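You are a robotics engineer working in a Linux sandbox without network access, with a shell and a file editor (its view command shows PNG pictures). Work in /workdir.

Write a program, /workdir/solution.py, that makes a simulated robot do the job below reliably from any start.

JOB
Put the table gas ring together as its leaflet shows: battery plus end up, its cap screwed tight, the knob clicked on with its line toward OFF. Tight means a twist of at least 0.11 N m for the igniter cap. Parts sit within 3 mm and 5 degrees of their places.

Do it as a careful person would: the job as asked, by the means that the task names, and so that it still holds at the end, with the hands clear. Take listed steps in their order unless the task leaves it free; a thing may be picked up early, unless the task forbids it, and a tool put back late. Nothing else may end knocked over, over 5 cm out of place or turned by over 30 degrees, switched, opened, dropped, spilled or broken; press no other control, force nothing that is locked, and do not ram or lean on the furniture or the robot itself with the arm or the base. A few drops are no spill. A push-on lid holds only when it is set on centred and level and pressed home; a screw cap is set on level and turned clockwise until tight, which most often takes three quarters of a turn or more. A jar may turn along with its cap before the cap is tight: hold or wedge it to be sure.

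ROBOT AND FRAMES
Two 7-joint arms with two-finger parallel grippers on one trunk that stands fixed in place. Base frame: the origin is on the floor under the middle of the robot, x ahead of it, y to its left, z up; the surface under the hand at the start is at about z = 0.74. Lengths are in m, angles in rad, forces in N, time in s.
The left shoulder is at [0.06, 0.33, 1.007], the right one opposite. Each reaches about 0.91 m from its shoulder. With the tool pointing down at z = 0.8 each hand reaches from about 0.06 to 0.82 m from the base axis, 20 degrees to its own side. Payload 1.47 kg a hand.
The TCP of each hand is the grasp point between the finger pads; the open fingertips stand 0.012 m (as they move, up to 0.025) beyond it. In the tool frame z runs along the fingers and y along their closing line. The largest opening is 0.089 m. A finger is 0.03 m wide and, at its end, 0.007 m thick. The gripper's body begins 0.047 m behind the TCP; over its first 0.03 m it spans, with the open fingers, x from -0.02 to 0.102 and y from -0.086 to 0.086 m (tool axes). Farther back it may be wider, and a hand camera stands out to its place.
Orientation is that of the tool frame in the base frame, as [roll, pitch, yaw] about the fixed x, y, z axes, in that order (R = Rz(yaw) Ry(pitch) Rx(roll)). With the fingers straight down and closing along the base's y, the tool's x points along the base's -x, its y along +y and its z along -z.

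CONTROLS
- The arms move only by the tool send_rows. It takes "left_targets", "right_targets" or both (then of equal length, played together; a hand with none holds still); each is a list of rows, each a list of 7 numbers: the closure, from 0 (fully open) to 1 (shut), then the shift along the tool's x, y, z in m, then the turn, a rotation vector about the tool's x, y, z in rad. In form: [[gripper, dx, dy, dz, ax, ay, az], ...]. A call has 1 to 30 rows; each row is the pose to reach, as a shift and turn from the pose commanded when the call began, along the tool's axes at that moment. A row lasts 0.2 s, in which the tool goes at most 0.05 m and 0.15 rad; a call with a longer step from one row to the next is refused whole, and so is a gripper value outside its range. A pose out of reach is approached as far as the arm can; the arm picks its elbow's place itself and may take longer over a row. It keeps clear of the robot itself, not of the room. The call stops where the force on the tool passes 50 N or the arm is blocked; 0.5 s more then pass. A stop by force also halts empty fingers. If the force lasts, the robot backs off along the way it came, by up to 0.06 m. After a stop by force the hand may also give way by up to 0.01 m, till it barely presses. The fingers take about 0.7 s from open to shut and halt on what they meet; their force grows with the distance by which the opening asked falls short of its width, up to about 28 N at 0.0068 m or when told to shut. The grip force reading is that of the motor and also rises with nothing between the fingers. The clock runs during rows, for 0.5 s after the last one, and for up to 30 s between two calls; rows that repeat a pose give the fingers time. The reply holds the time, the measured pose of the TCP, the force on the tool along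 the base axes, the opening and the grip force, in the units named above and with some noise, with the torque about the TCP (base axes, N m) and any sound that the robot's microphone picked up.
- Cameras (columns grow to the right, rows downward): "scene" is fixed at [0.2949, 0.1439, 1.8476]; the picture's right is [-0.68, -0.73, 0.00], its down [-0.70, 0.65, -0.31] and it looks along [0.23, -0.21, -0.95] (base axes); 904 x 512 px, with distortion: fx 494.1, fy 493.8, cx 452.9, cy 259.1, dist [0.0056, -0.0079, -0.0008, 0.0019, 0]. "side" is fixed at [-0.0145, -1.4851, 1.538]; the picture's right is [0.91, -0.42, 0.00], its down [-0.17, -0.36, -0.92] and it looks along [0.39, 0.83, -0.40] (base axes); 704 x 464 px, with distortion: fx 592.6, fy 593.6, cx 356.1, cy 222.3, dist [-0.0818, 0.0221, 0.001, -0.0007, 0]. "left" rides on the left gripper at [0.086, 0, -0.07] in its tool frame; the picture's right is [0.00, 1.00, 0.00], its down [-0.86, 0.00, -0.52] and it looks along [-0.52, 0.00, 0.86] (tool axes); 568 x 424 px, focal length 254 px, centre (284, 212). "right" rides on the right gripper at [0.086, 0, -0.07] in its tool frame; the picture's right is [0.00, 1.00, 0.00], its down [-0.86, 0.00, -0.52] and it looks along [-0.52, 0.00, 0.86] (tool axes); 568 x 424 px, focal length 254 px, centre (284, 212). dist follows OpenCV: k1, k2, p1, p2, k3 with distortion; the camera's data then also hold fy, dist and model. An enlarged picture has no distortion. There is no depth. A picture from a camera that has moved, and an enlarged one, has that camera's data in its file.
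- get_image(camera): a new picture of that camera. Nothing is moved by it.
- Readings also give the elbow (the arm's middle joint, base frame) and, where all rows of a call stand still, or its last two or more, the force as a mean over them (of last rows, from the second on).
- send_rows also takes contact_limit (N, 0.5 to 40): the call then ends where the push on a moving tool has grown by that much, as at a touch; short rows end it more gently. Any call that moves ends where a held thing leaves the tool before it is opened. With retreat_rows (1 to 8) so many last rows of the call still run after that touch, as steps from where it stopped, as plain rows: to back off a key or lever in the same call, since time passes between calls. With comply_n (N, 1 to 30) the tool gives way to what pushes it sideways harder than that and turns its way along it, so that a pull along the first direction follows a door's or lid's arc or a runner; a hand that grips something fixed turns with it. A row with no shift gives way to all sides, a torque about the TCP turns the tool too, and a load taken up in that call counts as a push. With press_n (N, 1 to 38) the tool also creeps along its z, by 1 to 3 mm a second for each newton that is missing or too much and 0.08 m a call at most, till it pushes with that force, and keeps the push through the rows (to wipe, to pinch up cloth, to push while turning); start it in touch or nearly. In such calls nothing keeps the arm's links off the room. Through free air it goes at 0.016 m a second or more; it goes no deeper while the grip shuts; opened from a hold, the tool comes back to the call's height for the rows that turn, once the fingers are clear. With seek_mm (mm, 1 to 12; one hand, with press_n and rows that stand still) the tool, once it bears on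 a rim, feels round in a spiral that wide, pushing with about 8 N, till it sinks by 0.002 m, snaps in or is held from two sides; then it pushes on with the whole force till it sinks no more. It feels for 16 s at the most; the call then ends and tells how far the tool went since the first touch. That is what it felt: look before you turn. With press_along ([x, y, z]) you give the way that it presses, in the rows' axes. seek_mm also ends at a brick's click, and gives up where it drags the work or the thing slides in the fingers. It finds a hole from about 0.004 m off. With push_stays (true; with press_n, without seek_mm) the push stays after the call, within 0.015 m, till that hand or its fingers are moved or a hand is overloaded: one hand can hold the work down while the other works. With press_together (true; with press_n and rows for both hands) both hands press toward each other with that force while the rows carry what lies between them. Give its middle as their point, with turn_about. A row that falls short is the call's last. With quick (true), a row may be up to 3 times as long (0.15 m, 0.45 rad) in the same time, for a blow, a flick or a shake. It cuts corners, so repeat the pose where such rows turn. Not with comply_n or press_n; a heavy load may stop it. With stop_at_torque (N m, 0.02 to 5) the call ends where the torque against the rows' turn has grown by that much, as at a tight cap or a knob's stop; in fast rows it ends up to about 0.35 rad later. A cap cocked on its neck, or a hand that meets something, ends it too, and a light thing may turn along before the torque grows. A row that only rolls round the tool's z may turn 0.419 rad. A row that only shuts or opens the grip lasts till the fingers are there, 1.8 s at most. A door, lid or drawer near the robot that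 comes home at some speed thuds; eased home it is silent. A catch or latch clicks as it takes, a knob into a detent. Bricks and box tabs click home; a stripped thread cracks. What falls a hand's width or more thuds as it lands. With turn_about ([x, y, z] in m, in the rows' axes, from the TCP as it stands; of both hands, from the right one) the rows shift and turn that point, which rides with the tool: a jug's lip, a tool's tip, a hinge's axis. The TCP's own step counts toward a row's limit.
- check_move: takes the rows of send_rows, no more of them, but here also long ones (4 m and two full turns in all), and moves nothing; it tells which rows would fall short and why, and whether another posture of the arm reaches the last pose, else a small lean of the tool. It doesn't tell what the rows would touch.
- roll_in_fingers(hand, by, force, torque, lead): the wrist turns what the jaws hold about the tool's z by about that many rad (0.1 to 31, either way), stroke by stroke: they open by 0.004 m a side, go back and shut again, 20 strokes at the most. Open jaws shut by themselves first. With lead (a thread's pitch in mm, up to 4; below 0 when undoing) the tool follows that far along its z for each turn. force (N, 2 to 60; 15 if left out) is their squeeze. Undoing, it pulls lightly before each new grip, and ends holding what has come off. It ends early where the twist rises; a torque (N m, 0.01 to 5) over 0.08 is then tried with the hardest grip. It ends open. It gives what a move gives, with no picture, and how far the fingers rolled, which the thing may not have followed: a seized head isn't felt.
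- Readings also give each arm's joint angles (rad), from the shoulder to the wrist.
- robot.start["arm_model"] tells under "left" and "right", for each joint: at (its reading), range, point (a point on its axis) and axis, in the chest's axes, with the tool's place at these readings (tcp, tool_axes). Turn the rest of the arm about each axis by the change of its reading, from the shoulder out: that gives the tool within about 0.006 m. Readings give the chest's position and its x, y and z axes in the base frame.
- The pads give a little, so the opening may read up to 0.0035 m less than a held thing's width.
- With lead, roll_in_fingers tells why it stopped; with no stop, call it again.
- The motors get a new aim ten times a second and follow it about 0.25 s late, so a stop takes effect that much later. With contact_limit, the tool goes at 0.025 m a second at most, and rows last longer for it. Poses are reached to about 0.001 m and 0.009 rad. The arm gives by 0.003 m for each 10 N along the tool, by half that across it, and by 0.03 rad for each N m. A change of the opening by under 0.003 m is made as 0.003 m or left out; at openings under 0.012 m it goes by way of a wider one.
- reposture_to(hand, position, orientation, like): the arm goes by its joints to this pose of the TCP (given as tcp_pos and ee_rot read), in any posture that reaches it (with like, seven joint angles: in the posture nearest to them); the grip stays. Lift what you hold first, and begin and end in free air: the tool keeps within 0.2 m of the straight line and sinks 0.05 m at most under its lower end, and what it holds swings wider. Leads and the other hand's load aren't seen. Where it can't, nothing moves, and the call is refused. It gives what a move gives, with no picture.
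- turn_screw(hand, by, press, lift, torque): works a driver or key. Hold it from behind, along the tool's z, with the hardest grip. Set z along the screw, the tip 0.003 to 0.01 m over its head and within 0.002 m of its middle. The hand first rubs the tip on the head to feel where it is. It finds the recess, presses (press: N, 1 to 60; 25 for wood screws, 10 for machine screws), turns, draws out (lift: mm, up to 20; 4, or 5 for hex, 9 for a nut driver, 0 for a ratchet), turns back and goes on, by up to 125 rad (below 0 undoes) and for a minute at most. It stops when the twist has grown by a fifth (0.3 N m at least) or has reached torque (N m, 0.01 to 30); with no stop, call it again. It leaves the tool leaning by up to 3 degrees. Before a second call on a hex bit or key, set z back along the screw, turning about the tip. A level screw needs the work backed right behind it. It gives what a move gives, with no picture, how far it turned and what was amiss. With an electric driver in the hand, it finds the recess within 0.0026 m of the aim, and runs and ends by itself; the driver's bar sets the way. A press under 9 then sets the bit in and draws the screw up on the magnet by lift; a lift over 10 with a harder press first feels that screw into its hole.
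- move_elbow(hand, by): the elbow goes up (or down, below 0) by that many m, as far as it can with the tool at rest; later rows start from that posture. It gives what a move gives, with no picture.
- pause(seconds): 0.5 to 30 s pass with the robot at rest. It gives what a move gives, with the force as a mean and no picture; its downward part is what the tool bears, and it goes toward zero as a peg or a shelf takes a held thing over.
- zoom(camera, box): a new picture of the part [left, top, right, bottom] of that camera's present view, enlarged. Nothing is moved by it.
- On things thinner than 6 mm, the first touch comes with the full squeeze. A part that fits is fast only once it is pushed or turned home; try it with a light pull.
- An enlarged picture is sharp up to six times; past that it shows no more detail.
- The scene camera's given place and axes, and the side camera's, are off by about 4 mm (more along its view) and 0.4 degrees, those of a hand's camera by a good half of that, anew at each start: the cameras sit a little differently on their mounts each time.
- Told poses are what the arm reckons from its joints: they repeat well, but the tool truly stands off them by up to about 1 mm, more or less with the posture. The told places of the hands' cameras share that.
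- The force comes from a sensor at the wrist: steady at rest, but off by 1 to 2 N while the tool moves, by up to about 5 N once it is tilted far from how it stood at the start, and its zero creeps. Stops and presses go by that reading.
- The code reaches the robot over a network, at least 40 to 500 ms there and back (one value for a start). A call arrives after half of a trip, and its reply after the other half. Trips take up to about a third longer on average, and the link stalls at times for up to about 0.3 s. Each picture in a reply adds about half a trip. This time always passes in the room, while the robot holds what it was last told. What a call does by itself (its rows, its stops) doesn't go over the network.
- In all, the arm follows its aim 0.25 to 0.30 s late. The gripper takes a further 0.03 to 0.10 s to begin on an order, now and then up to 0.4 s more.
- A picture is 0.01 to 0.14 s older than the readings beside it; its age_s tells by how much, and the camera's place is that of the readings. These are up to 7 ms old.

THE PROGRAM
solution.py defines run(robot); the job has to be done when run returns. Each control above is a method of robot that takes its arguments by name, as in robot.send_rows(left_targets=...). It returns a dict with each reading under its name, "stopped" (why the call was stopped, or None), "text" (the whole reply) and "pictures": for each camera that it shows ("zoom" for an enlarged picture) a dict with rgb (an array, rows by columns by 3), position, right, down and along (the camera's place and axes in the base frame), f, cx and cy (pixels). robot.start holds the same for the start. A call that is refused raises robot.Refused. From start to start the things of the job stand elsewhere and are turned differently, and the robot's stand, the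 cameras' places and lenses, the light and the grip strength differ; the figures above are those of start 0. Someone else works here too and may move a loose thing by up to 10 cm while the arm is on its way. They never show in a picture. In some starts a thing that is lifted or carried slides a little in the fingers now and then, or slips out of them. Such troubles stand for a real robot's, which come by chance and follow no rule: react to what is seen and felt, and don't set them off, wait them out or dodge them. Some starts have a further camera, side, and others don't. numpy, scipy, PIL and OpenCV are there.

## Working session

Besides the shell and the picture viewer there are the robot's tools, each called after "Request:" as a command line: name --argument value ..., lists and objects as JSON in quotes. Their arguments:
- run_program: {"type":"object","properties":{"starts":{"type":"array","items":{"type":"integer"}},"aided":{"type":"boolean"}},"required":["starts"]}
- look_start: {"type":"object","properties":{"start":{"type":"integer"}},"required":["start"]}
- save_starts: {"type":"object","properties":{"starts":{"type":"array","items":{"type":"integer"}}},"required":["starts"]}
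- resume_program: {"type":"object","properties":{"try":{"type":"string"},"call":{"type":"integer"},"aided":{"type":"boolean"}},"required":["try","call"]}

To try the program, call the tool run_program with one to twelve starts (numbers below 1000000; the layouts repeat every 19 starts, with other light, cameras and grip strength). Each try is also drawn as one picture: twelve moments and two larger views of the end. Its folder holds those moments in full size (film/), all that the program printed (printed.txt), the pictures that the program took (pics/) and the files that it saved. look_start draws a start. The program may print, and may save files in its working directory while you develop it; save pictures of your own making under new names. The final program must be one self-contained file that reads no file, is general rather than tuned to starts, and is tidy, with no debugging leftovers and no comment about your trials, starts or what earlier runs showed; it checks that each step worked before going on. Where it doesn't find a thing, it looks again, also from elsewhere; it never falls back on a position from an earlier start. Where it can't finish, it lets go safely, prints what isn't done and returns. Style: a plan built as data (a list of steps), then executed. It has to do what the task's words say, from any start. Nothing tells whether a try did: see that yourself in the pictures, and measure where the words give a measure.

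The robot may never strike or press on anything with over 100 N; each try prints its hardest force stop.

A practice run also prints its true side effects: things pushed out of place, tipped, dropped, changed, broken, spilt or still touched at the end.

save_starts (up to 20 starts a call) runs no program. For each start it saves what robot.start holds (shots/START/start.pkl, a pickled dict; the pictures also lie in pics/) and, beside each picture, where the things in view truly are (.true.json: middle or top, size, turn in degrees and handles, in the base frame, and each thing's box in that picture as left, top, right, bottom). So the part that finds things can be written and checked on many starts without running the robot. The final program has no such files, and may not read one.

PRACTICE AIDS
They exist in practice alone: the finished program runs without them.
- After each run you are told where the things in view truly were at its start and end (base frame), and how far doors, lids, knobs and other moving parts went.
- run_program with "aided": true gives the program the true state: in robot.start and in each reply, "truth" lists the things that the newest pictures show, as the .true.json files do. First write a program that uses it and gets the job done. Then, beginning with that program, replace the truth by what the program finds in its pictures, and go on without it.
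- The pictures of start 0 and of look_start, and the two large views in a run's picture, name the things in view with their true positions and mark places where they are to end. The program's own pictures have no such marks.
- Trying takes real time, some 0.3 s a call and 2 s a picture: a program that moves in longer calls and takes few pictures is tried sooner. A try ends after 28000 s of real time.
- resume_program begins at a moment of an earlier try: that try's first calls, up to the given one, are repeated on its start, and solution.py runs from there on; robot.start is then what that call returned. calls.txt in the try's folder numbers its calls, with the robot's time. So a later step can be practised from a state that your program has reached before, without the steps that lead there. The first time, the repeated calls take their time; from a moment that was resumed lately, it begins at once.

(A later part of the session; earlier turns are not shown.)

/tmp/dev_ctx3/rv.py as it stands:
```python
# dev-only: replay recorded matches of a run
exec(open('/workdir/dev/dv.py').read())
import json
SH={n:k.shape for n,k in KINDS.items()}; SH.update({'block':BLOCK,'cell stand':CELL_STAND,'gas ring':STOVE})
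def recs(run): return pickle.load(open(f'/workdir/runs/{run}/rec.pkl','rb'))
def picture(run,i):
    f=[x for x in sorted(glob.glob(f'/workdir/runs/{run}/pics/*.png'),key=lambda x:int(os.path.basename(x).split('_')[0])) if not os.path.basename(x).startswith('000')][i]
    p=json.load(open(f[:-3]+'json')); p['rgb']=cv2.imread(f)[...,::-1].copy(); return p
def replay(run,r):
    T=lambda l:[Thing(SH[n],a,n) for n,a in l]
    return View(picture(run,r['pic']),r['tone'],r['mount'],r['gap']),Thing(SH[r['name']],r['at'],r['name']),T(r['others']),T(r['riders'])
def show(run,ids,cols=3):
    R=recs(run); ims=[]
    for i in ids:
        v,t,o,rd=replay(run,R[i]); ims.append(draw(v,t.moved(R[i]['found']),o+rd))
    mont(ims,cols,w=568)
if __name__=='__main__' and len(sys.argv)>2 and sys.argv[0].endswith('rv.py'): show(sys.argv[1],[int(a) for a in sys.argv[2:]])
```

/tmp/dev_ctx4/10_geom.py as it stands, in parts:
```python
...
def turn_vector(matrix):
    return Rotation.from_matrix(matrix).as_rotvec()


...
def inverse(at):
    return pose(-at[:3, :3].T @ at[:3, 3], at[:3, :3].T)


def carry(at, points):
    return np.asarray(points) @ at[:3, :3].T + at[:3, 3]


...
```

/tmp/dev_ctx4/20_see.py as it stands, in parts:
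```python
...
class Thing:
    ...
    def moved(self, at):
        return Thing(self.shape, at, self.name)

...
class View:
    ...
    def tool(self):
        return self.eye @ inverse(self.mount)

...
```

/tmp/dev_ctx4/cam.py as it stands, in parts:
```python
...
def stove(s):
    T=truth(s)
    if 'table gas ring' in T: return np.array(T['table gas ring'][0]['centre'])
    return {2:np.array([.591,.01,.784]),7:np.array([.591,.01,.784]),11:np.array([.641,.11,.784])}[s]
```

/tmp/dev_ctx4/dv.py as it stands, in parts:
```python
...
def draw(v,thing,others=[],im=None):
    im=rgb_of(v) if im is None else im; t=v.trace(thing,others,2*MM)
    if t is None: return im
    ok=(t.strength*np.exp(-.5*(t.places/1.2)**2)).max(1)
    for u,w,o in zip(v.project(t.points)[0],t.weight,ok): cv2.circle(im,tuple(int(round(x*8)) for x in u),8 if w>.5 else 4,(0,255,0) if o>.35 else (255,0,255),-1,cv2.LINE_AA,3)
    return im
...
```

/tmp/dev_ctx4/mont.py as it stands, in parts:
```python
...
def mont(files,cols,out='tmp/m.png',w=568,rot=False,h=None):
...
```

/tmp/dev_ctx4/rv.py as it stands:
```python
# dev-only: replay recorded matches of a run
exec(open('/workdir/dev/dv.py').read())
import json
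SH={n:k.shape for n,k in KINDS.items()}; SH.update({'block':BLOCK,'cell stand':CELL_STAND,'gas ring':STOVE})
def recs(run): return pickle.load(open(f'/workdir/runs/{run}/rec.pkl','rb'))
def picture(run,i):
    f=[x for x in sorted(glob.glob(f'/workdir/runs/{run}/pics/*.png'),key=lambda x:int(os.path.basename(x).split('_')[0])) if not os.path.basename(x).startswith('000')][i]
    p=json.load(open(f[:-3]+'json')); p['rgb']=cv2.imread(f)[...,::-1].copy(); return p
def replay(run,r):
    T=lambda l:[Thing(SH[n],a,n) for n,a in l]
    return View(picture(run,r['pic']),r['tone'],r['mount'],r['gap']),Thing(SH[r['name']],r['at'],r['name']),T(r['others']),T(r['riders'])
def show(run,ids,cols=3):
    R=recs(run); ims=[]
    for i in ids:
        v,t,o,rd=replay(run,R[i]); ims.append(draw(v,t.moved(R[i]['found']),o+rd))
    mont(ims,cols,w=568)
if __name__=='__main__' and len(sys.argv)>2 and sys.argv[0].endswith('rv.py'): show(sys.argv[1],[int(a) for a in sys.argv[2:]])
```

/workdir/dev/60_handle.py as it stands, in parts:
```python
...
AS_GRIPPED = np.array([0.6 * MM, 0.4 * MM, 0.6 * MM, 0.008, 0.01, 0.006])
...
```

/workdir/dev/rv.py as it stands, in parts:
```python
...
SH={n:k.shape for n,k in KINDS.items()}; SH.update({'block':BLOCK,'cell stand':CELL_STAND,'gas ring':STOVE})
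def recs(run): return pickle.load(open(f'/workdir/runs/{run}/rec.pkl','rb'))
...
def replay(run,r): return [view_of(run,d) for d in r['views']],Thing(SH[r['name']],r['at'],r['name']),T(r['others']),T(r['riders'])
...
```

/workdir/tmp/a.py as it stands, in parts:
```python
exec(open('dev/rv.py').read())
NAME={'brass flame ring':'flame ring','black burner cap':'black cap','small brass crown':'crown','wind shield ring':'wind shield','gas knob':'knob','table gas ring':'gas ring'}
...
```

Request:
run_program --starts '[21,23,30,35,27,33]' --aided true

```text
start 21: the program ran to its end; ended at 650 s after 394 calls; force stops 0; side effects: none; picture: runs/018_start21/film.png
truly, at the start (base frame, m): drip pan middle [0.629, 0.279, 0.748], turned 88.0 degrees; burner body middle [0.484, -0.362, 0.758], turned 94.0 degrees; brass flame ring middle [0.571, -0.356, 0.747], turned 176.0 degrees; black burner cap middle [0.393, -0.427, 0.747], turned -72.0 degrees; small brass crown middle [0.526, -0.2, 0.751], turned 106.0 degrees; wind shield ring middle [0.442, 0.304, 0.76], turned 51.0 degrees; pot support middle [0.661, -0.204, 0.789], turned 4.0 degrees; pot support middle [0.665, -0.256, 0.789], turned 4.0 degrees; pot support middle [0.668, -0.308, 0.789], turned 4.0 degrees; pot support middle [0.672, -0.36, 0.789], turned 4.0 degrees; battery middle [0.59, -0.248, 0.765], turned 55.0 degrees; igniter cap middle [0.454, -0.21, 0.755], turned 100.0 degrees; gas knob middle [0.476, -0.291, 0.754], turned 3.0 degrees; table gas ring middle [0.591, 0.01, 0.784], turned -90.0 degrees; wooden cell stand middle [0.415, -0.04, 0.75], turned -90.0 degrees; soap pump middle [0.655, -0.53, 0.824], turned -90.0 degrees
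truly, at the end (base frame, m): drip pan middle [0.58, 0.039, 0.804], turned 60.0 degrees; burner body middle [0.58, 0.04, 0.819], turned -142.0 degrees; brass flame ring middle [0.581, 0.041, 0.838], turned -144.0 degrees; black burner cap middle [0.581, 0.041, 0.847], turned 48.0 degrees; small brass crown middle [0.581, 0.041, 0.856], turned 135.0 degrees; wind shield ring middle [0.581, 0.039, 0.819], turned -37.0 degrees; pot support middle [0.631, 0.092, 0.835], turned 45.0 degrees; pot support middle [0.528, 0.092, 0.835], turned 135.0 degrees; pot support middle [0.631, -0.011, 0.835], turned -45.0 degrees; pot support middle [0.529, -0.011, 0.835], turned -135.0 degrees; battery middle [0.633, -0.093, 0.821], turned 86.0 degrees; igniter cap middle [0.632, -0.094, 0.834], turned -164.0 degrees; gas knob middle [0.528, -0.094, 0.812], turned -89.0 degrees; pump head middle [0.436, -0.535, 0.751], turned -90.0 degrees; pump head middle [0.436, -0.62, 0.751], turned -90.0 degrees; soap pump middle [0.655, -0.53, 0.824], turned -90.0 degrees
the gas ring is put together

start 23: the program ran to its end; ended at 691 s after 437 calls; force stops 0; side effects: none; picture: runs/018_start23/film.png
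truly, at the start (base frame, m): drip pan middle [0.578, 0.302, 0.748], turned -98.0 degrees; burner body middle [0.411, -0.192, 0.758], turned 144.0 degrees; brass flame ring middle [0.525, -0.436, 0.747], turned -5.0 degrees; black burner cap middle [0.495, -0.279, 0.747], turned -92.0 degrees; small brass crown middle [0.784, -0.301, 0.751], turned 92.0 degrees; wind shield ring middle [0.371, 0.254, 0.76], turned 79.0 degrees; pot support middle [0.592, -0.175, 0.789], turned 6.0 degrees; pot support middle [0.598, -0.227, 0.789], turned 6.0 degrees; pot support middle [0.603, -0.279, 0.789], turned 6.0 degrees; pot support middle [0.608, -0.331, 0.789], turned 6.0 degrees; battery middle [0.391, 0.054, 0.765], turned 49.0 degrees; igniter cap middle [0.34, 0.054, 0.755], turned -133.0 degrees; gas knob middle [0.473, -0.35, 0.754], turned 74.0 degrees; soap pump middle [0.605, -0.53, 0.824], turned -90.0 degrees; pump head middle [0.386, -0.535, 0.751], turned -90.0 degrees; screw collar middle [0.485, -0.535, 0.749], turned -90.0 degrees
truly, at the end (base frame, m): drip pan middle [0.529, 0.04, 0.804], turned -99.0 degrees; burner body middle [0.53, 0.04, 0.819], turned 147.0 degrees; brass flame ring middle [0.53, 0.04, 0.838], turned 86.0 degrees; black burner cap middle [0.53, 0.04, 0.847], turned -106.0 degrees; small brass crown middle [0.53, 0.039, 0.856], turned 151.0 degrees; wind shield ring middle [0.53, 0.039, 0.819], turned 77.0 degrees; pot support middle [0.478, 0.091, 0.835], turned 135.0 degrees; pot support middle [0.581, 0.092, 0.835], turned 45.0 degrees; pot support middle [0.581, -0.012, 0.835], turned -45.0 degrees; pot support middle [0.478, -0.011, 0.835], turned -135.0 degrees; battery middle [0.581, -0.094, 0.821], turned 18.0 degrees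; igniter cap middle [0.582, -0.094, 0.835], turned 172.0 degrees; gas knob middle [0.478, -0.094, 0.812], turned -88.0 degrees; pump head middle [0.386, -0.535, 0.751], turned -90.0 degrees; soap pump middle [0.605, -0.53, 0.824], turned -90.0 degrees; screw collar middle [0.485, -0.535, 0.749], turned -90.0 degrees
the gas ring is put together

start 30: the program ran to its end; ended at 752 s after 438 calls; force stops 0; side effects: none; picture: runs/018_start30/film.png
truly, at the start (base frame, m): drip pan middle [0.694, 0.438, 0.748], turned -126.0 degrees; burner body middle [0.898, -0.165, 0.758], turned -100.0 degrees; brass flame ring middle [0.503, -0.327, 0.747], turned -67.0 degrees; black burner cap middle [0.613, -0.336, 0.747], turned -82.0 degrees; small brass crown middle [0.548, -0.07, 0.751], turned 150.0 degrees; wind shield ring middle [0.49, 0.404, 0.76], turned -172.0 degrees; pot support middle [0.68, -0.09, 0.789], turned 1.0 degrees; pot support middle [0.681, -0.142, 0.789], turned 1.0 degrees; pot support middle [0.682, -0.194, 0.789], turned 1.0 degrees; pot support middle [0.683, -0.246, 0.789], turned 1.0 degrees; battery middle [0.485, 0.28, 0.765], turned 79.0 degrees; igniter cap middle [0.7, 0.283, 0.755], turned 113.0 degrees; gas knob middle [0.483, -0.113, 0.754], turned -176.0 degrees; wooden cell stand middle [0.465, 0.06, 0.75], turned -90.0 degrees; table gas ring middle [0.641, 0.11, 0.784], turned -90.0 degrees; pump head middle [0.486, -0.435, 0.751], turned -90.0 degrees
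truly, at the end (base frame, m): drip pan middle [0.631, 0.141, 0.804], turned -124.0 degrees; burner body middle [0.63, 0.14, 0.819], turned -112.0 degrees; brass flame ring middle [0.63, 0.14, 0.838], turned 67.0 degrees; black burner cap middle [0.63, 0.14, 0.847], turned 103.0 degrees; small brass crown middle [0.63, 0.141, 0.856], turned -178.0 degrees; wind shield ring middle [0.63, 0.14, 0.819], turned 110.0 degrees; pot support middle [0.578, 0.191, 0.835], turned 135.0 degrees; pot support middle [0.681, 0.088, 0.835], turned -45.0 degrees; pot support middle [0.682, 0.192, 0.835], turned 45.0 degrees; pot support middle [0.578, 0.089, 0.835], turned -135.0 degrees; battery middle [0.682, 0.006, 0.821], turned 111.0 degrees; igniter cap middle [0.682, 0.006, 0.835], turned -145.0 degrees; gas knob middle [0.578, 0.006, 0.812], turned -90.0 degrees; pump head middle [0.486, -0.435, 0.751], turned -90.0 degrees; pump head middle [0.486, -0.52, 0.751], turned -90.0 degrees
the gas ring is put together

start 35: the program ran to its end; ended at 695 s after 402 calls; force stops 0; side effects: none; picture: runs/018_start35/film.png
truly, at the start (base frame, m): drip pan middle [0.755, 0.436, 0.748], turned 1.0 degrees; burner body middle [0.457, 0.187, 0.758], turned 107.0 degrees; brass flame ring middle [0.872, -0.223, 0.747], turned 63.0 degrees; black burner cap middle [0.469, -0.058, 0.747], turned 124.0 degrees; small brass crown middle [0.655, -0.298, 0.751], turned -25.0 degrees; wind shield ring middle [0.513, 0.444, 0.76], turned -106.0 degrees; pot support middle [0.688, -0.065, 0.789], turned -10.0 degrees; pot support middle [0.679, -0.116, 0.789], turned -10.0 degrees; pot support middle [0.67, -0.167, 0.789], turned -10.0 degrees; pot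 support middle [0.661, -0.218, 0.789], turned -10.0 degrees; battery middle [0.443, 0.281, 0.765], turned -58.0 degrees; igniter cap middle [0.555, -0.073, 0.755], turned -104.0 degrees; gas knob middle [0.522, -0.202, 0.754], turned -18.0 degrees; soap caddy middle [0.635, -0.67, 0.76], turned -90.0 degrees; pump head middle [0.486, -0.47, 0.751], turned -90.0 degrees; brush cup middle [0.6, -0.87, 0.78], turned -90.0 degrees
truly, at the end (base frame, m): drip pan middle [0.631, 0.19, 0.804], turned 20.0 degrees; burner body middle [0.63, 0.19, 0.819], turned 78.0 degrees; brass flame ring middle [0.63, 0.19, 0.838], turned 124.0 degrees; black burner cap middle [0.63, 0.19, 0.847], turned 168.0 degrees; small brass crown middle [0.63, 0.191, 0.856], turned -24.0 degrees; wind shield ring middle [0.631, 0.19, 0.819], turned -150.0 degrees; pot support middle [0.578, 0.242, 0.835], turned 135.0 degrees; pot support middle [0.682, 0.241, 0.835], turned 45.0 degrees; pot support middle [0.681, 0.138, 0.835], turned -45.0 degrees; pot support middle [0.579, 0.138, 0.835], turned -135.0 degrees; battery middle [0.682, 0.056, 0.821], turned -121.0 degrees; igniter cap middle [0.682, 0.056, 0.835], turned 141.0 degrees; gas knob middle [0.578, 0.056, 0.812], turned -91.0 degrees; pump head middle [0.486, -0.47, 0.751], turned -90.0 degrees; pump head middle [0.486, -0.385, 0.751], turned -90.0 degrees
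the gas ring is put together

start 27: the program ran to its end; ended at 932 s after 536 calls; force stops 0; side effects: none; picture: runs/018_start27/film.png
truly, at the start (base frame, m): drip pan middle [0.633, 0.365, 0.748], turned -162.0 degrees; burner body middle [0.481, -0.091, 0.758], turned -92.0 degrees; brass flame ring middle [0.562, -0.234, 0.747], turned -18.0 degrees; black burner cap middle [0.394, 0.152, 0.747], turned -12.0 degrees; small brass crown middle [0.567, -0.151, 0.751], turned -89.0 degrees; wind shield ring middle [0.438, 0.405, 0.76], turned -100.0 degrees; pot support middle [0.673, -0.088, 0.789], turned 2.0 degrees; pot support middle [0.675, -0.14, 0.789], turned 2.0 degrees; pot support middle [0.677, -0.192, 0.789], turned 2.0 degrees; pot support middle [0.679, -0.244, 0.789], turned 2.0 degrees; battery middle [0.446, -0.183, 0.765], turned 107.0 degrees; igniter cap middle [0.4, -0.051, 0.755], turned 148.0 degrees; gas knob middle [0.499, -0.338, 0.754], turned 170.0 degrees; wooden cell stand middle [0.415, 0.06, 0.75], turned -90.0 degrees; table gas ring middle [0.591, 0.11, 0.784], turned -90.0 degrees; pump head middle [0.436, -0.52, 0.751], turned -90.0 degrees
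truly, at the end (base frame, m): drip pan middle [0.58, 0.139, 0.804], turned 179.0 degrees; burner body middle [0.58, 0.14, 0.819], turned -49.0 degrees; brass flame ring middle [0.58, 0.14, 0.838], turned -35.0 degrees; black burner cap middle [0.58, 0.14, 0.847], turned -32.0 degrees; small brass crown middle [0.579, 0.14, 0.856], turned -13.0 degrees; wind shield ring middle [0.578, 0.139, 0.819], turned -160.0 degrees; pot support middle [0.528, 0.191, 0.835], turned 135.0 degrees; pot support middle [0.632, 0.089, 0.835], turned -45.0 degrees; pot support middle [0.741, 0.211, 0.744], turned -138.0 degrees; pot support middle [0.768, 0.163, 0.78], turned -132.0 degrees; battery middle [0.446, -0.183, 0.765], turned 107.0 degrees; igniter cap middle [0.4, -0.051, 0.755], turned 148.0 degrees; gas knob middle [0.499, -0.338, 0.754], turned 170.0 degrees; pump head middle [0.436, -0.435, 0.751], turned -90.0 degrees; pump head middle [0.436, -0.52, 0.751], turned -90.0 degrees; soap pump middle [0.655, -0.43, 0.824], turned -90.0 degrees
stand pot support 3 in a socket, arm inward: the pot support doesn't lie as it should
stand pot support 3 in a socket, arm inward: the pot support doesn't go into its seat
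stand pot support 3 in a socket, arm inward: the pot support doesn't lie as it should
stand pot support 3 in a socket, arm inward: no hand can take the pot support to its place
stand pot support 3 in a socket, arm inward: no hand can take the pot support to its place
not done: stand pot support 3 in a socket, arm inward; stand pot support 4 in a socket, arm inward; put the battery in, plus end up; set the igniter cap on; screw the igniter cap tight; set the knob on its shaft, line toward OFF; click the knob on; look the gas ring over

start 33: the program ran to its end; ended at 850 s after 529 calls; force stops 0; side effects: none; picture: runs/018_start33/film.png
truly, at the start (base frame, m): drip pan middle [0.617, 0.365, 0.748], turned -107.0 degrees; burner body middle [0.466, -0.153, 0.758], turned 125.0 degrees; brass flame ring middle [0.492, -0.4, 0.747], turned -70.0 degrees; black burner cap middle [0.409, 0.169, 0.747], turned -100.0 degrees; small brass crown middle [0.584, -0.351, 0.751], turned -170.0 degrees; wind shield ring middle [0.401, 0.408, 0.76], turned 26.0 degrees; pot support middle [0.655, -0.157, 0.789], turned 2.0 degrees; pot support middle [0.657, -0.209, 0.789], turned 2.0 degrees; pot support middle [0.658, -0.261, 0.789], turned 2.0 degrees; pot support middle [0.66, -0.313, 0.789], turned 2.0 degrees; battery middle [0.572, -0.107, 0.765], turned 129.0 degrees; igniter cap middle [0.394, 0.273, 0.755], turned 172.0 degrees; gas knob middle [0.842, -0.302, 0.754], turned -95.0 degrees; pump head middle [0.436, -0.57, 0.751], turned -90.0 degrees; pump head middle [0.436, -0.485, 0.751], turned -90.0 degrees; screw collar middle [0.535, -0.57, 0.749], turned -90.0 degrees
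truly, at the end (base frame, m): drip pan middle [0.579, 0.09, 0.804], turned -153.0 degrees; burner body middle [0.58, 0.09, 0.819], turned 170.0 degrees; brass flame ring middle [0.58, 0.09, 0.838], turned 35.0 degrees; black burner cap middle [0.58, 0.09, 0.847], turned -99.0 degrees; small brass crown middle [0.58, 0.09, 0.856], turned -78.0 degrees; wind shield ring middle [0.58, 0.09, 0.819], turned -49.0 degrees; pot support middle [0.528, 0.038, 0.835], turned -135.0 degrees; pot support middle [0.631, 0.039, 0.835], turned -45.0 degrees; pot support middle [0.631, 0.142, 0.835], turned 45.0 degrees; pot support middle [0.528, 0.142, 0.835], turned 135.0 degrees; battery middle [0.631, -0.044, 0.821], turned 128.0 degrees; igniter cap middle [0.631, -0.044, 0.835], turned 111.0 degrees; gas knob middle [0.527, -0.044, 0.812], turned -90.0 degrees; pump head middle [0.436, -0.485, 0.751], turned -90.0 degrees; pump head middle [0.436, -0.57, 0.751], turned -90.0 degrees; soap pump middle [0.655, -0.48, 0.824], turned -90.0 degrees
stand pot support 4 in a socket, arm inward: the pot support doesn't go into its seat
the gas ring is put together
```

```bash
cd /workdir; awk '/LEG pot support/{n++} n==3' runs/018_start27/log.txt | grep -v "gas ring" | cut -c1-175 | head -48
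```

```text
[380] LEG pot support right 2.7 tilt 32 w 0.008 final [653. 210. 795.] 1 s
[386]   #240 repo l [ 380.1  350.1 1129.9] F [0.3 0.1 0.1] g 17.5  
[387]   #241 repo r [ 552.5 -188.9  973.8] F [0.  0.2 0.2] g 67.1  
[389]   #242 repo r [ 596.8 -189.7  939.8] F [0.3 0.1 0.2] g 67.1  
[390]   #243 repo r [ 642.1 -190.1  905.9] F [ 0.  -0.2 -0.3] g 67.1  
[392]   #244 repo r [ 686.7 -190.9  872.8] F [ 0.7 -0.3  0.3] g 67.1  
[394]   #245 send r [ 686.9 -191.6  872.5] F [ 0.8 -0.1 -0.1] g 21.8  
[394]      see182x1 pot support 0.48 109 moved [-0.2 -0.2 -0.1 -0.  -0.   0.3] ERR [ 0.9  0.  -1.7] tilt 3/2.6
[394]      see183x1 pot support 0.44 101 moved [-0.3  0.1 -0.  -0.  -0.   0.9] ERR [ 1.2 -0.  -1.7] tilt 3/2.6
[395]   #247 send r [ 686.9 -191.6  872.5] F [ 0.7 -0.2  0.3] g 21.8  
[397]   #248 send r [ 686.5 -191.8  827.5] F [0.7 0.  0. ] g 21.8 {'contact_limit': 5.0} 
[398]   #249 send r [ 686.6 -191.7  827.5] F [1.3 0.4 0.3] g 8.2  
[400]   #250 send r [ 684.7 -191.9  852.1] F [ 0.6  0.1 -1. ] g 8.2  
[401]   #251 send r [ 685.1 -191.9  872.3] F [ 0.7 -0.1 -1.1] g 8.2  
[403]   #252 repo r [642.6 198.3 927.7] F [-0.3  0.3 -0.7] g 8.2  
[405]   #253 repo l [ 522.9  316.6 1019.4] F [ 0.7  0.1 -0.1] g 17.5  
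[405]      see186x2 pot support 0.74 272 moved [ 2.2 -0.7  0.7 -0.2 -1.3 -0.3] ERR [ 2.7 -2.4 -1.1] tilt 1/0.0
[405]      see187x2 pot support 0.75 268 moved [ 2.1 -0.4  1.  -0.2 -1.6  0.5] ERR [ 2.5 -2.3 -0.9] tilt 1/0.0
[408]   #256 send r [639.9 201.  899.9] F [ 0.9 -0.1 -1.1] g 8.2 {'contact_limit': 5.0} 
[408]      see190x2 pot support 0.72 217 moved [ 0.3 -0.4  0.1 -0.6 -0.1 -0.4] ERR [ 2.  -1.6 -0.7] tilt 1/0.0
[408]      see191x2 pot support 0.69 241 moved [ 2.6 -2.3  0.2 -1.7 -1.5 -0.8] ERR [ 3.2 -2.6 -0.8] tilt 1/0.0
[412]   #259 send r [641.  200.4 891.5] F [ 0.7 -0.8 -0.3] g 8.2 {'contact_limit': 5.0} stopped in row 6 (right hand): TOUCH; the commanded pose now lies on the row's line, as
[412]      lacking 16.0
[412]      see194x2 pot support 0.69 201 moved [ 0.3 -0.3 -0.3 -0.3  0.  -0.1] ERR [ 3.  -2.2 -1.7] tilt 1/0.0
[412]      see195x2 pot support 0.71 209 moved [ 2.1 -2.  -0.6 -1.6 -1.1  0. ] ERR [ 4.1 -3.  -1.9] tilt 1/0.0
[414]   #262 send r [640.3 201.  904.6] F [ 0.7  0.1 -1.1] g 8.2  
[414]      see198x2 pot support 0.68 256 moved [ 1.  -1.1 -0.8 -0.1 -0.9 -0.2] ERR [ 2.6 -2.7 -1.6] tilt 2/0.0
[414]      see199x2 pot support 0.65 291 moved [ 1.6 -2.  -1.3 -1.4 -1.3  0.4] ERR [ 3.1 -2.9 -1.9] tilt 2/0.0
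[416]   #265 send r [638.7 201.7 904.5] F [ 0.5  0.3 -1.3] g 8.2 {'contact_limit': 5.0} 
[416]      see202x2 pot support 0.61 264 moved [ 0.4 -0.3  0.3 -0.4  0.  -0.1] ERR [ 2.6 -3.7 -1.4] tilt 3/0.0
[416]      see203x2 pot support 0.67 249 moved [-3.5  2.9  0.5  1.4  2.2  0.9] ERR [ 0.6 -2.1 -1. ] tilt 3/0.0
[420]   #268 send r [639.  201.6 891.9] F [0.6 0.2 0.4] g 8.2 {'contact_limit': 5.0} stopped in row 7 (right hand): TOUCH; the commanded pose now lies on the row's line, as fa
[420]      lacking 15.1
[427]   #269 send r [640.  197.9 873.9] F [0.9 0.3 0.6] g 8.2 {'press_n': 8, 'seek_mm': 3} stopped in row 3 (right hand): it sank and bears again, or is held from two sides
[427]      TEXT ['time: 427.0', "right joints allow a turn about the tool's z of: [3.491, -3.491]", 'the right tool went since the first touch: [0.0012, -0.0036, -0.0181]', 's
[427]      see206x2 pot support 0.62 172 moved [ 0.9  0.7  0.6  0.5 -0.9 -0.3] ERR [ 2.5 -3.2 -1.3] tilt 3/0.0
[427]      see207x2 pot support 0.59 184 moved [ 0.7 -0.8 -1.7 -1.2  0.3 -1.3] ERR [ 2.9 -3.1 -2.5] tilt 3/0.0
[430]   #272 send r [640.3 197.3 904.2] F [ 0.8  0.5 -1.2] g 8.2  
[430]      see210x2 pot support 0.58 292 moved [ 1.8 -1.5 -0.5 -0.4 -1.2 -0.3] ERR [ 2.5 -4.4 -2.1] tilt 3/0.0
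[430]      see211x2 pot support 0.55 325 moved [ 2.5 -2.6 -1.5 -2.3 -1.8  0.8] ERR [ 3.2 -4.5 -2.6] tilt 3/0.0
[433]   #275 send r [640.1 200.8 907.7] F [ 0.3  0.2 -1.1] g 8.2 {'contact_limit': 5.0} 
[433]      see214x2 pot support 0.55 328 moved [ 0.4 -0.5  0.4 -0.4 -1.1  0.4] ERR [ 2.8 -4.5 -2.1] tilt 4/0.0
[433]      see215x2 pot support 0.5 350 moved [ 2.5 -2.6 -1.1 -1.8 -1.7  0. ] ERR [ 4.3 -5.3 -3.4] tilt 4/0.0
[437]   #278 send r [641.  200.8 892.1] F [0.3 0.4 0.2] g 8.2 {'contact_limit': 5.0} stopped in row 9 (right hand): TOUCH; the commanded pose now lies on the row's line, as fa
[437]      lacking 14.2
[437]      see218x2 pot support 0.6 210 moved [-0.4  0.4 -0.4  0.   0.3  0.6] ERR [ 2.1 -5.5 -2.5] tilt 5/0.0
[437]      see219x2 pot support 0.61 226 moved [-4.6  3.7 -0.8  1.6  2.7  2.6] ERR [ 0.4 -4.  -2.8] tilt 5/0.0
[440]   #281 send r [640.1 200.7 907. ] F [ 0.4  0.3 -0.6] g 8.2  
```

```bash
cd /workdir && grep -E "see(184|185|188|189|192|193|196|197)x" runs/018_start27/log.txt | cut -c1-175; python3 dev/rv.py 018_start27 184 185 186 188 189 190 >/dev/null; python3 - <<'E'
exec(open('dev/rv.py').read())
run='018_start27'; R=recs(run); ims=[]
for i in (184,185,190):
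    vs,t,o,rd=replay(run,R[i])
    for v in vs:
        f=t.moved(R[i]['found']); im=draw(v,f,o+rd)
        if t.name=='gas ring':
            for x in rd: im=draw(v,x.moved(f.at@inverse(t.at)@x.at),o+[y for y in rd if y is not x]+[f],im)
        ims.append(im)
mont(ims,2,w=750)
E
```

```text
[405]      see184x1 gas ring 0.52 254 moved [-1.1  1.7  0.2 -0.1 -0.3 -0.1] ERR [-10.8   0.7   0.3] tilt 0/0.0
[405]      see185x1 gas ring 0.65 933 moved [-3.   0.9 -0.8  0.1  0.3 -0.2] ERR [-12.3  -0.2  -0.8] tilt 0/0.0
[408]      see188x1 gas ring 0.61 159 moved [-1.5  1.3  0.8  0.1 -0.   0.1] ERR [-11.    0.3   0.9] tilt 0/0.0
[408]      see189x1 gas ring 0.64 954 moved [-2.8  0.9 -0.8  0.1  0.2 -0.1] ERR [-12.1  -0.2  -0.8] tilt 0/0.0
[412]      see192x1 gas ring 0.64 150 moved [-1.3  1.5  0.4 -0.   0.   0.1] ERR [-10.7   0.5   0.4] tilt 0/0.0
[412]      see193x1 gas ring 0.63 964 moved [-2.6  0.7 -1.   0.1  0.2 -0.1] ERR [-11.9  -0.4  -1. ] tilt 0/0.0
[414]      see196x1 gas ring 0.6 172 moved [-1.1  1.6  0.2  0.1 -0.1  0. ] ERR [-10.6   0.6   0.2] tilt 0/0.0
[414]      see197x1 gas ring 0.65 954 moved [-2.7  0.7 -0.9  0.1  0.3 -0.2] ERR [-12.1  -0.3  -0.9] tilt 0/0.0
```

View /workdir/tmp/m.png

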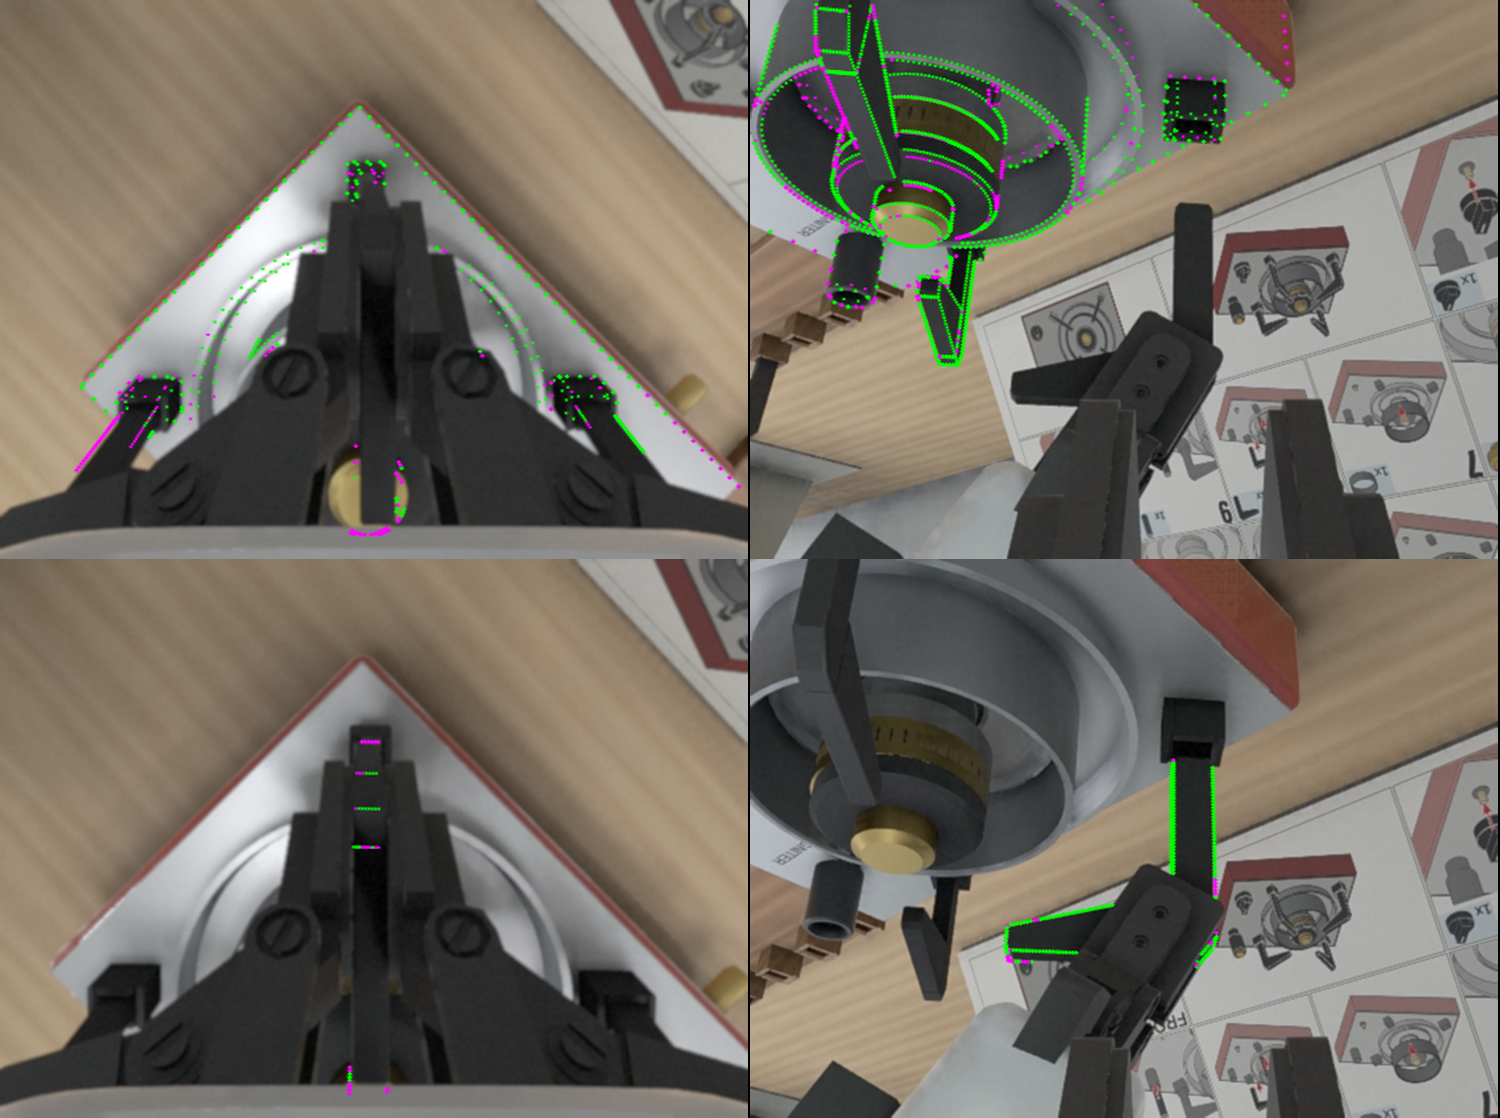

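```bash
cd /workdir && awk '/LEG pot support/{n++} n>=3' runs/018_start27/log.txt | grep -E "LEG|TROUBLE|STOCK|LIES|lacking|went since" | sed 's/TEXT.*went since/went since/; s/STOCK.*fitted \([0-9]*\)/STOCK \1/; s/\(knob\|battery\|igniter\|cell st\) \[[^]]*\] [-0-9.]*;\?//g' | cut -c1-150; echo; awk '/LEG pot support/{n++} n==4' runs/018_start33/log.txt | grep -E "LEG|TROUBLE|LIES|lacking|went since|x2 pot" | sed 's/TEXT.*went since/went since/' | cut -c1-150 | head -12
```

```text
[380] LEG pot support right 2.7 tilt 32 w 0.008 final [653. 210. 795.] 1 s
[412]      lacking 16.0
[420]      lacking 15.1
[427]      went since the first touch: [0.0012, -0.0036, -0.0181]', 'stopped in row 3 (right hand): it sank and bears again, or is held from two sides
[437]      lacking 14.2
[447]      lacking 9.8
[448]      lacking 9.8
[453] TROUBLE the pot support doesn't lie as it should
[506] STOCK 8    block [679, -165, 754] 1.00; pot sup [677, -243, 790] 1.00; pot sup [666, 48, 744] 0.00
[506] LEG pot support right 2.9 tilt 32 w 0.008 final [652. 211. 795.] 1 s
[567]      lacking 22.7
[577]      lacking 22.8
[592]      went since the first touch: [0.0071, 0.0057, -0.0065]', 'heard: thud']
[601]      lacking 13.5
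[610]      lacking 12.2
[614]      went since the first touch: [-0.0004, 0.0007, -0.0164]', 'stopped in row 3 (right hand): it sank and bears again, or is held from two sides
[618] TROUBLE the pot support doesn't go into its seat
[633]      lacking 39.0
[676] STOCK 8    block [680, -166, 753] 1.00; pot sup [742, 211, 743] 0.00; pot sup [503, -79, 746] 0.60; 
[676] LEG pot support left 2.6 tilt 22 w 0.008 final [651. 212. 795.] 0 s
[748]      lacking 0.4
[760]      lacking 11.2
[762]      lacking 10.8
[766] TROUBLE the pot support doesn't lie as it should
[818] STOCK 8    block [680, -166, 753] 1.00; pot sup [742, 210, 742] -0.00; pot sup [664, 143, 744] 0.00; 
[818] TROUBLE no hand can take the pot support to its place
[897] STOCK 8    block [740, 174, 753] 1.00; pot sup [742, 210, 741] -0.00; pot sup [666, 46, 744] 0.00; 
[897] TROUBLE no hand can take the pot support to its place

[356] LEG pot support right 0.5 tilt 2 w 0.008 final [652.  18. 795.] 0 s
[379]      see176x2 pot support 0.79 196 moved [ 1.9 -0.3  0.9 -0.2 -1.1  0.2] ERR [ 2.4 -0.9 -0.2] tilt 1/0.0
[379]      see177x2 pot support 0.79 198 moved [ 1.8 -0.2  1.1 -0.2 -1.3  0.1] ERR [ 2.3 -0.9 -0.1] tilt 1/0.0
[382]      see180x2 pot support 0.75 208 moved [ 0.9  0.1 -0.6  0.  -0.5  0.2] ERR [ 3.  -0.2 -0.8] tilt 0/0.0
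[382]      see181x2 pot support 0.58 219 moved [-1.8 -0.7  1.1 -2.2 -0.9 -0.6] ERR [ 0.3  0.8 -0. ] tilt 0/0.0
[384]      lacking 17.1
[384]      see184x2 pot support 0.71 195 moved [-1.2  0.1 -0.5  0.2  1.  -0.1] ERR [ 2.1  0.3 -1.7] tilt 1/0.0
[384]      see185x2 pot support 0.74 187 moved [-2.1  0.2 -1.1  0.3  1.9  0. ] ERR [ 1.8  0.2 -2. ] tilt 1/0.0
[386]      see188x2 pot support 0.73 211 moved [ 3.2 -0.4  1.  -0.1 -1.6  0.5] ERR [ 4.  -0.8 -2. ] tilt 1/0.0
[386]      see189x2 pot support 0.74 211 moved [ 3.8 -0.3  1.  -0.  -1.9  0.7] ERR [ 4.4 -0.8 -2. ] tilt 1/0.0
[388]      see192x2 pot support 0.72 200 moved [ 1.3  0.5  0.1  0.2 -0.8  0.5] ERR [ 4.4 -0.2 -2.2] tilt 2/0.0
[388]      see193x2 pot support 0.69 205 moved [-1.6  0.   1.1 -1.  -0.6 -0.3] ERR [ 1.9  0.5 -1.5] tilt 2/0.0
```

```bash
cd /workdir && cat > tmp/st.py <<'E'
exec(open('dev/rv.py').read())
from cam import stove
NAME={'brass flame ring':'flame ring','black burner cap':'black cap','small brass crown':'crown','wind shield ring':'wind shield','gas knob':'knob','table gas ring':'gas ring'}
D={}
for run in sorted(glob.glob('runs/018*')):
    run=run[5:]; R=recs(run); S=stove(int(run.split('start')[1])%19); picked=None
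    for i,r in enumerate(R):
        if r['frame'] is None and len(r['views'])==1 and not r['riders'] and abs(r['spread'][0]-.004)<1e-9: picked=r['name']
        if r['name']==picked and r['frame'] is not None and np.allclose(r['spread'],AS_GRIPPED):
            picked=None; tool=r['frame']; st=[a for n,a,g in r['others'] if n=='gas ring'][0]; off=st[:3,3]-np.r_[S[:2]+(-.011,.03),.74]
            sh=SH[r['name']]; Ts=[t for t in r['truth'] if NAME.get(t['name'],t['name'])==r['name']]
            if not Ts: continue
            m0,m1=carry(r['at'],sh.middle),carry(r['found'],sh.middle); c=np.array(min(Ts,key=lambda t:np.linalg.norm(t['centre']-m0))['centre'])+off
            d=inverse(tool)@r['found']@inverse(r['at'])@tool
            D.setdefault(r['name'],[]).append(np.r_[(m0-c)@tool[:3,:3]*1e3,(m1-c)@tool[:3,:3]*1e3,np.degrees(turn_vector(d[:3,:3]))])
np.set_printoptions(precision=1)
print('nominal err xyz | measured err xyz | measured turn xyz   (mean / rms)')
for n,l in D.items(): l=np.array(l); print(f'{n:12}',len(l),l.mean(0),np.sqrt((l**2).mean(0)))
E
python3 tmp/st.py
```

```text
nominal err xyz | measured err xyz | measured turn xyz   (mean / rms)
drip pan     6 [-0.7 -0.3 -1.4 -0.   0.1  0.3 -0.3  0.3  0.2] [1.  0.7 1.8 0.5 0.3 0.5 0.7 0.4 0.2]
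burner body  6 [-0.1  0.1 -0.3 -0.2  0.1  0.6  0.   0.4  0. ] [0.9 0.3 0.7 0.3 0.2 0.6 0.2 0.8 0.1]
flame ring   6 [ 0.2  0.3 -0.4 -0.1  0.3  0.4 -0.   0.1 -0. ] [0.7 0.3 0.8 0.3 0.4 0.5 0.1 0.2 0. ]
black cap    6 [-0.1  0.1 -0.2  0.2  0.2  0.5 -0.   0.5  0. ] [1.3 0.5 0.7 0.5 0.5 0.6 0.2 0.7 0. ]
crown        6 [ 0.3 -0.  -1.   0.5  0.1  0.1  0.   0.  -0. ] [0.6 0.3 1.5 0.7 0.4 0.4 0.1 0.3 0. ]
wind shield  6 [-0.8 -0.3 -0.5 -0.  -0.   0.4 -0.3 -0.1 -0.1] [1.  0.8 0.7 0.3 0.5 0.5 0.6 0.2 0.4]
pot support  26 [-0.5  0.   0.6  0.   0.1  0.2 -0.   0.2 -0. ] [1.1 0.6 1.9 0.6 0.8 1.3 0.5 0.9 0.2]
battery      5 [-0.1  0.1 -1.1  0.1  0.1 -0.6  0.  -0.3 -0. ] [0.9 0.3 1.4 0.8 0.2 0.9 0.3 0.4 0. ]
igniter cap  5 [ 1.2 -0.1 -1.4  0.3 -0.1  0.  -0.  -0.2  0. ] [1.5 0.6 1.6 0.4 0.6 0.6 0.1 0.4 0.1]
knob         5 [ 1.5  1.2 -1.4  0.5  1.   0.2  0.1  0.   0. ] [1.6 1.4 1.7 0.8 1.2 0.4 0.2 0.2 0.1]
```

```bash
cd /workdir && wc -l dev/*.py
```

```text
   153 dev/10_geom.py
    49 dev/15_parts.py
    34 dev/16_kinds.py
    38 dev/17_gripper.py
   243 dev/20_see.py
   185 dev/22_survey.py
    81 dev/30_chain.py
   107 dev/32_hand.py
   184 dev/34_room.py
   211 dev/40_bench.py
   109 dev/50_work.py
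   107 dev/55_choose.py
   190 dev/60_handle.py
   160 dev/70_plan.py
     3 dev/build.py
    22 dev/cam.py
    17 dev/dv.py
    17 dev/e1.py
    39 dev/e2.py
    42 dev/e3.py
    46 dev/e4.py
    34 dev/e5.py
     8 dev/e6.py
     7 dev/ed.py
    75 dev/fake.py
    61 dev/fitdev.py
    22 dev/kin0.py
    47 dev/lib0.py
    74 dev/log.py
    15 dev/mont.py
    22 dev/rv.py
    20 dev/sv.py
     5 dev/t1.py
    14 dev/t2.py
    14 dev/t3.py
    15 dev/tr.py
  2470 total
```

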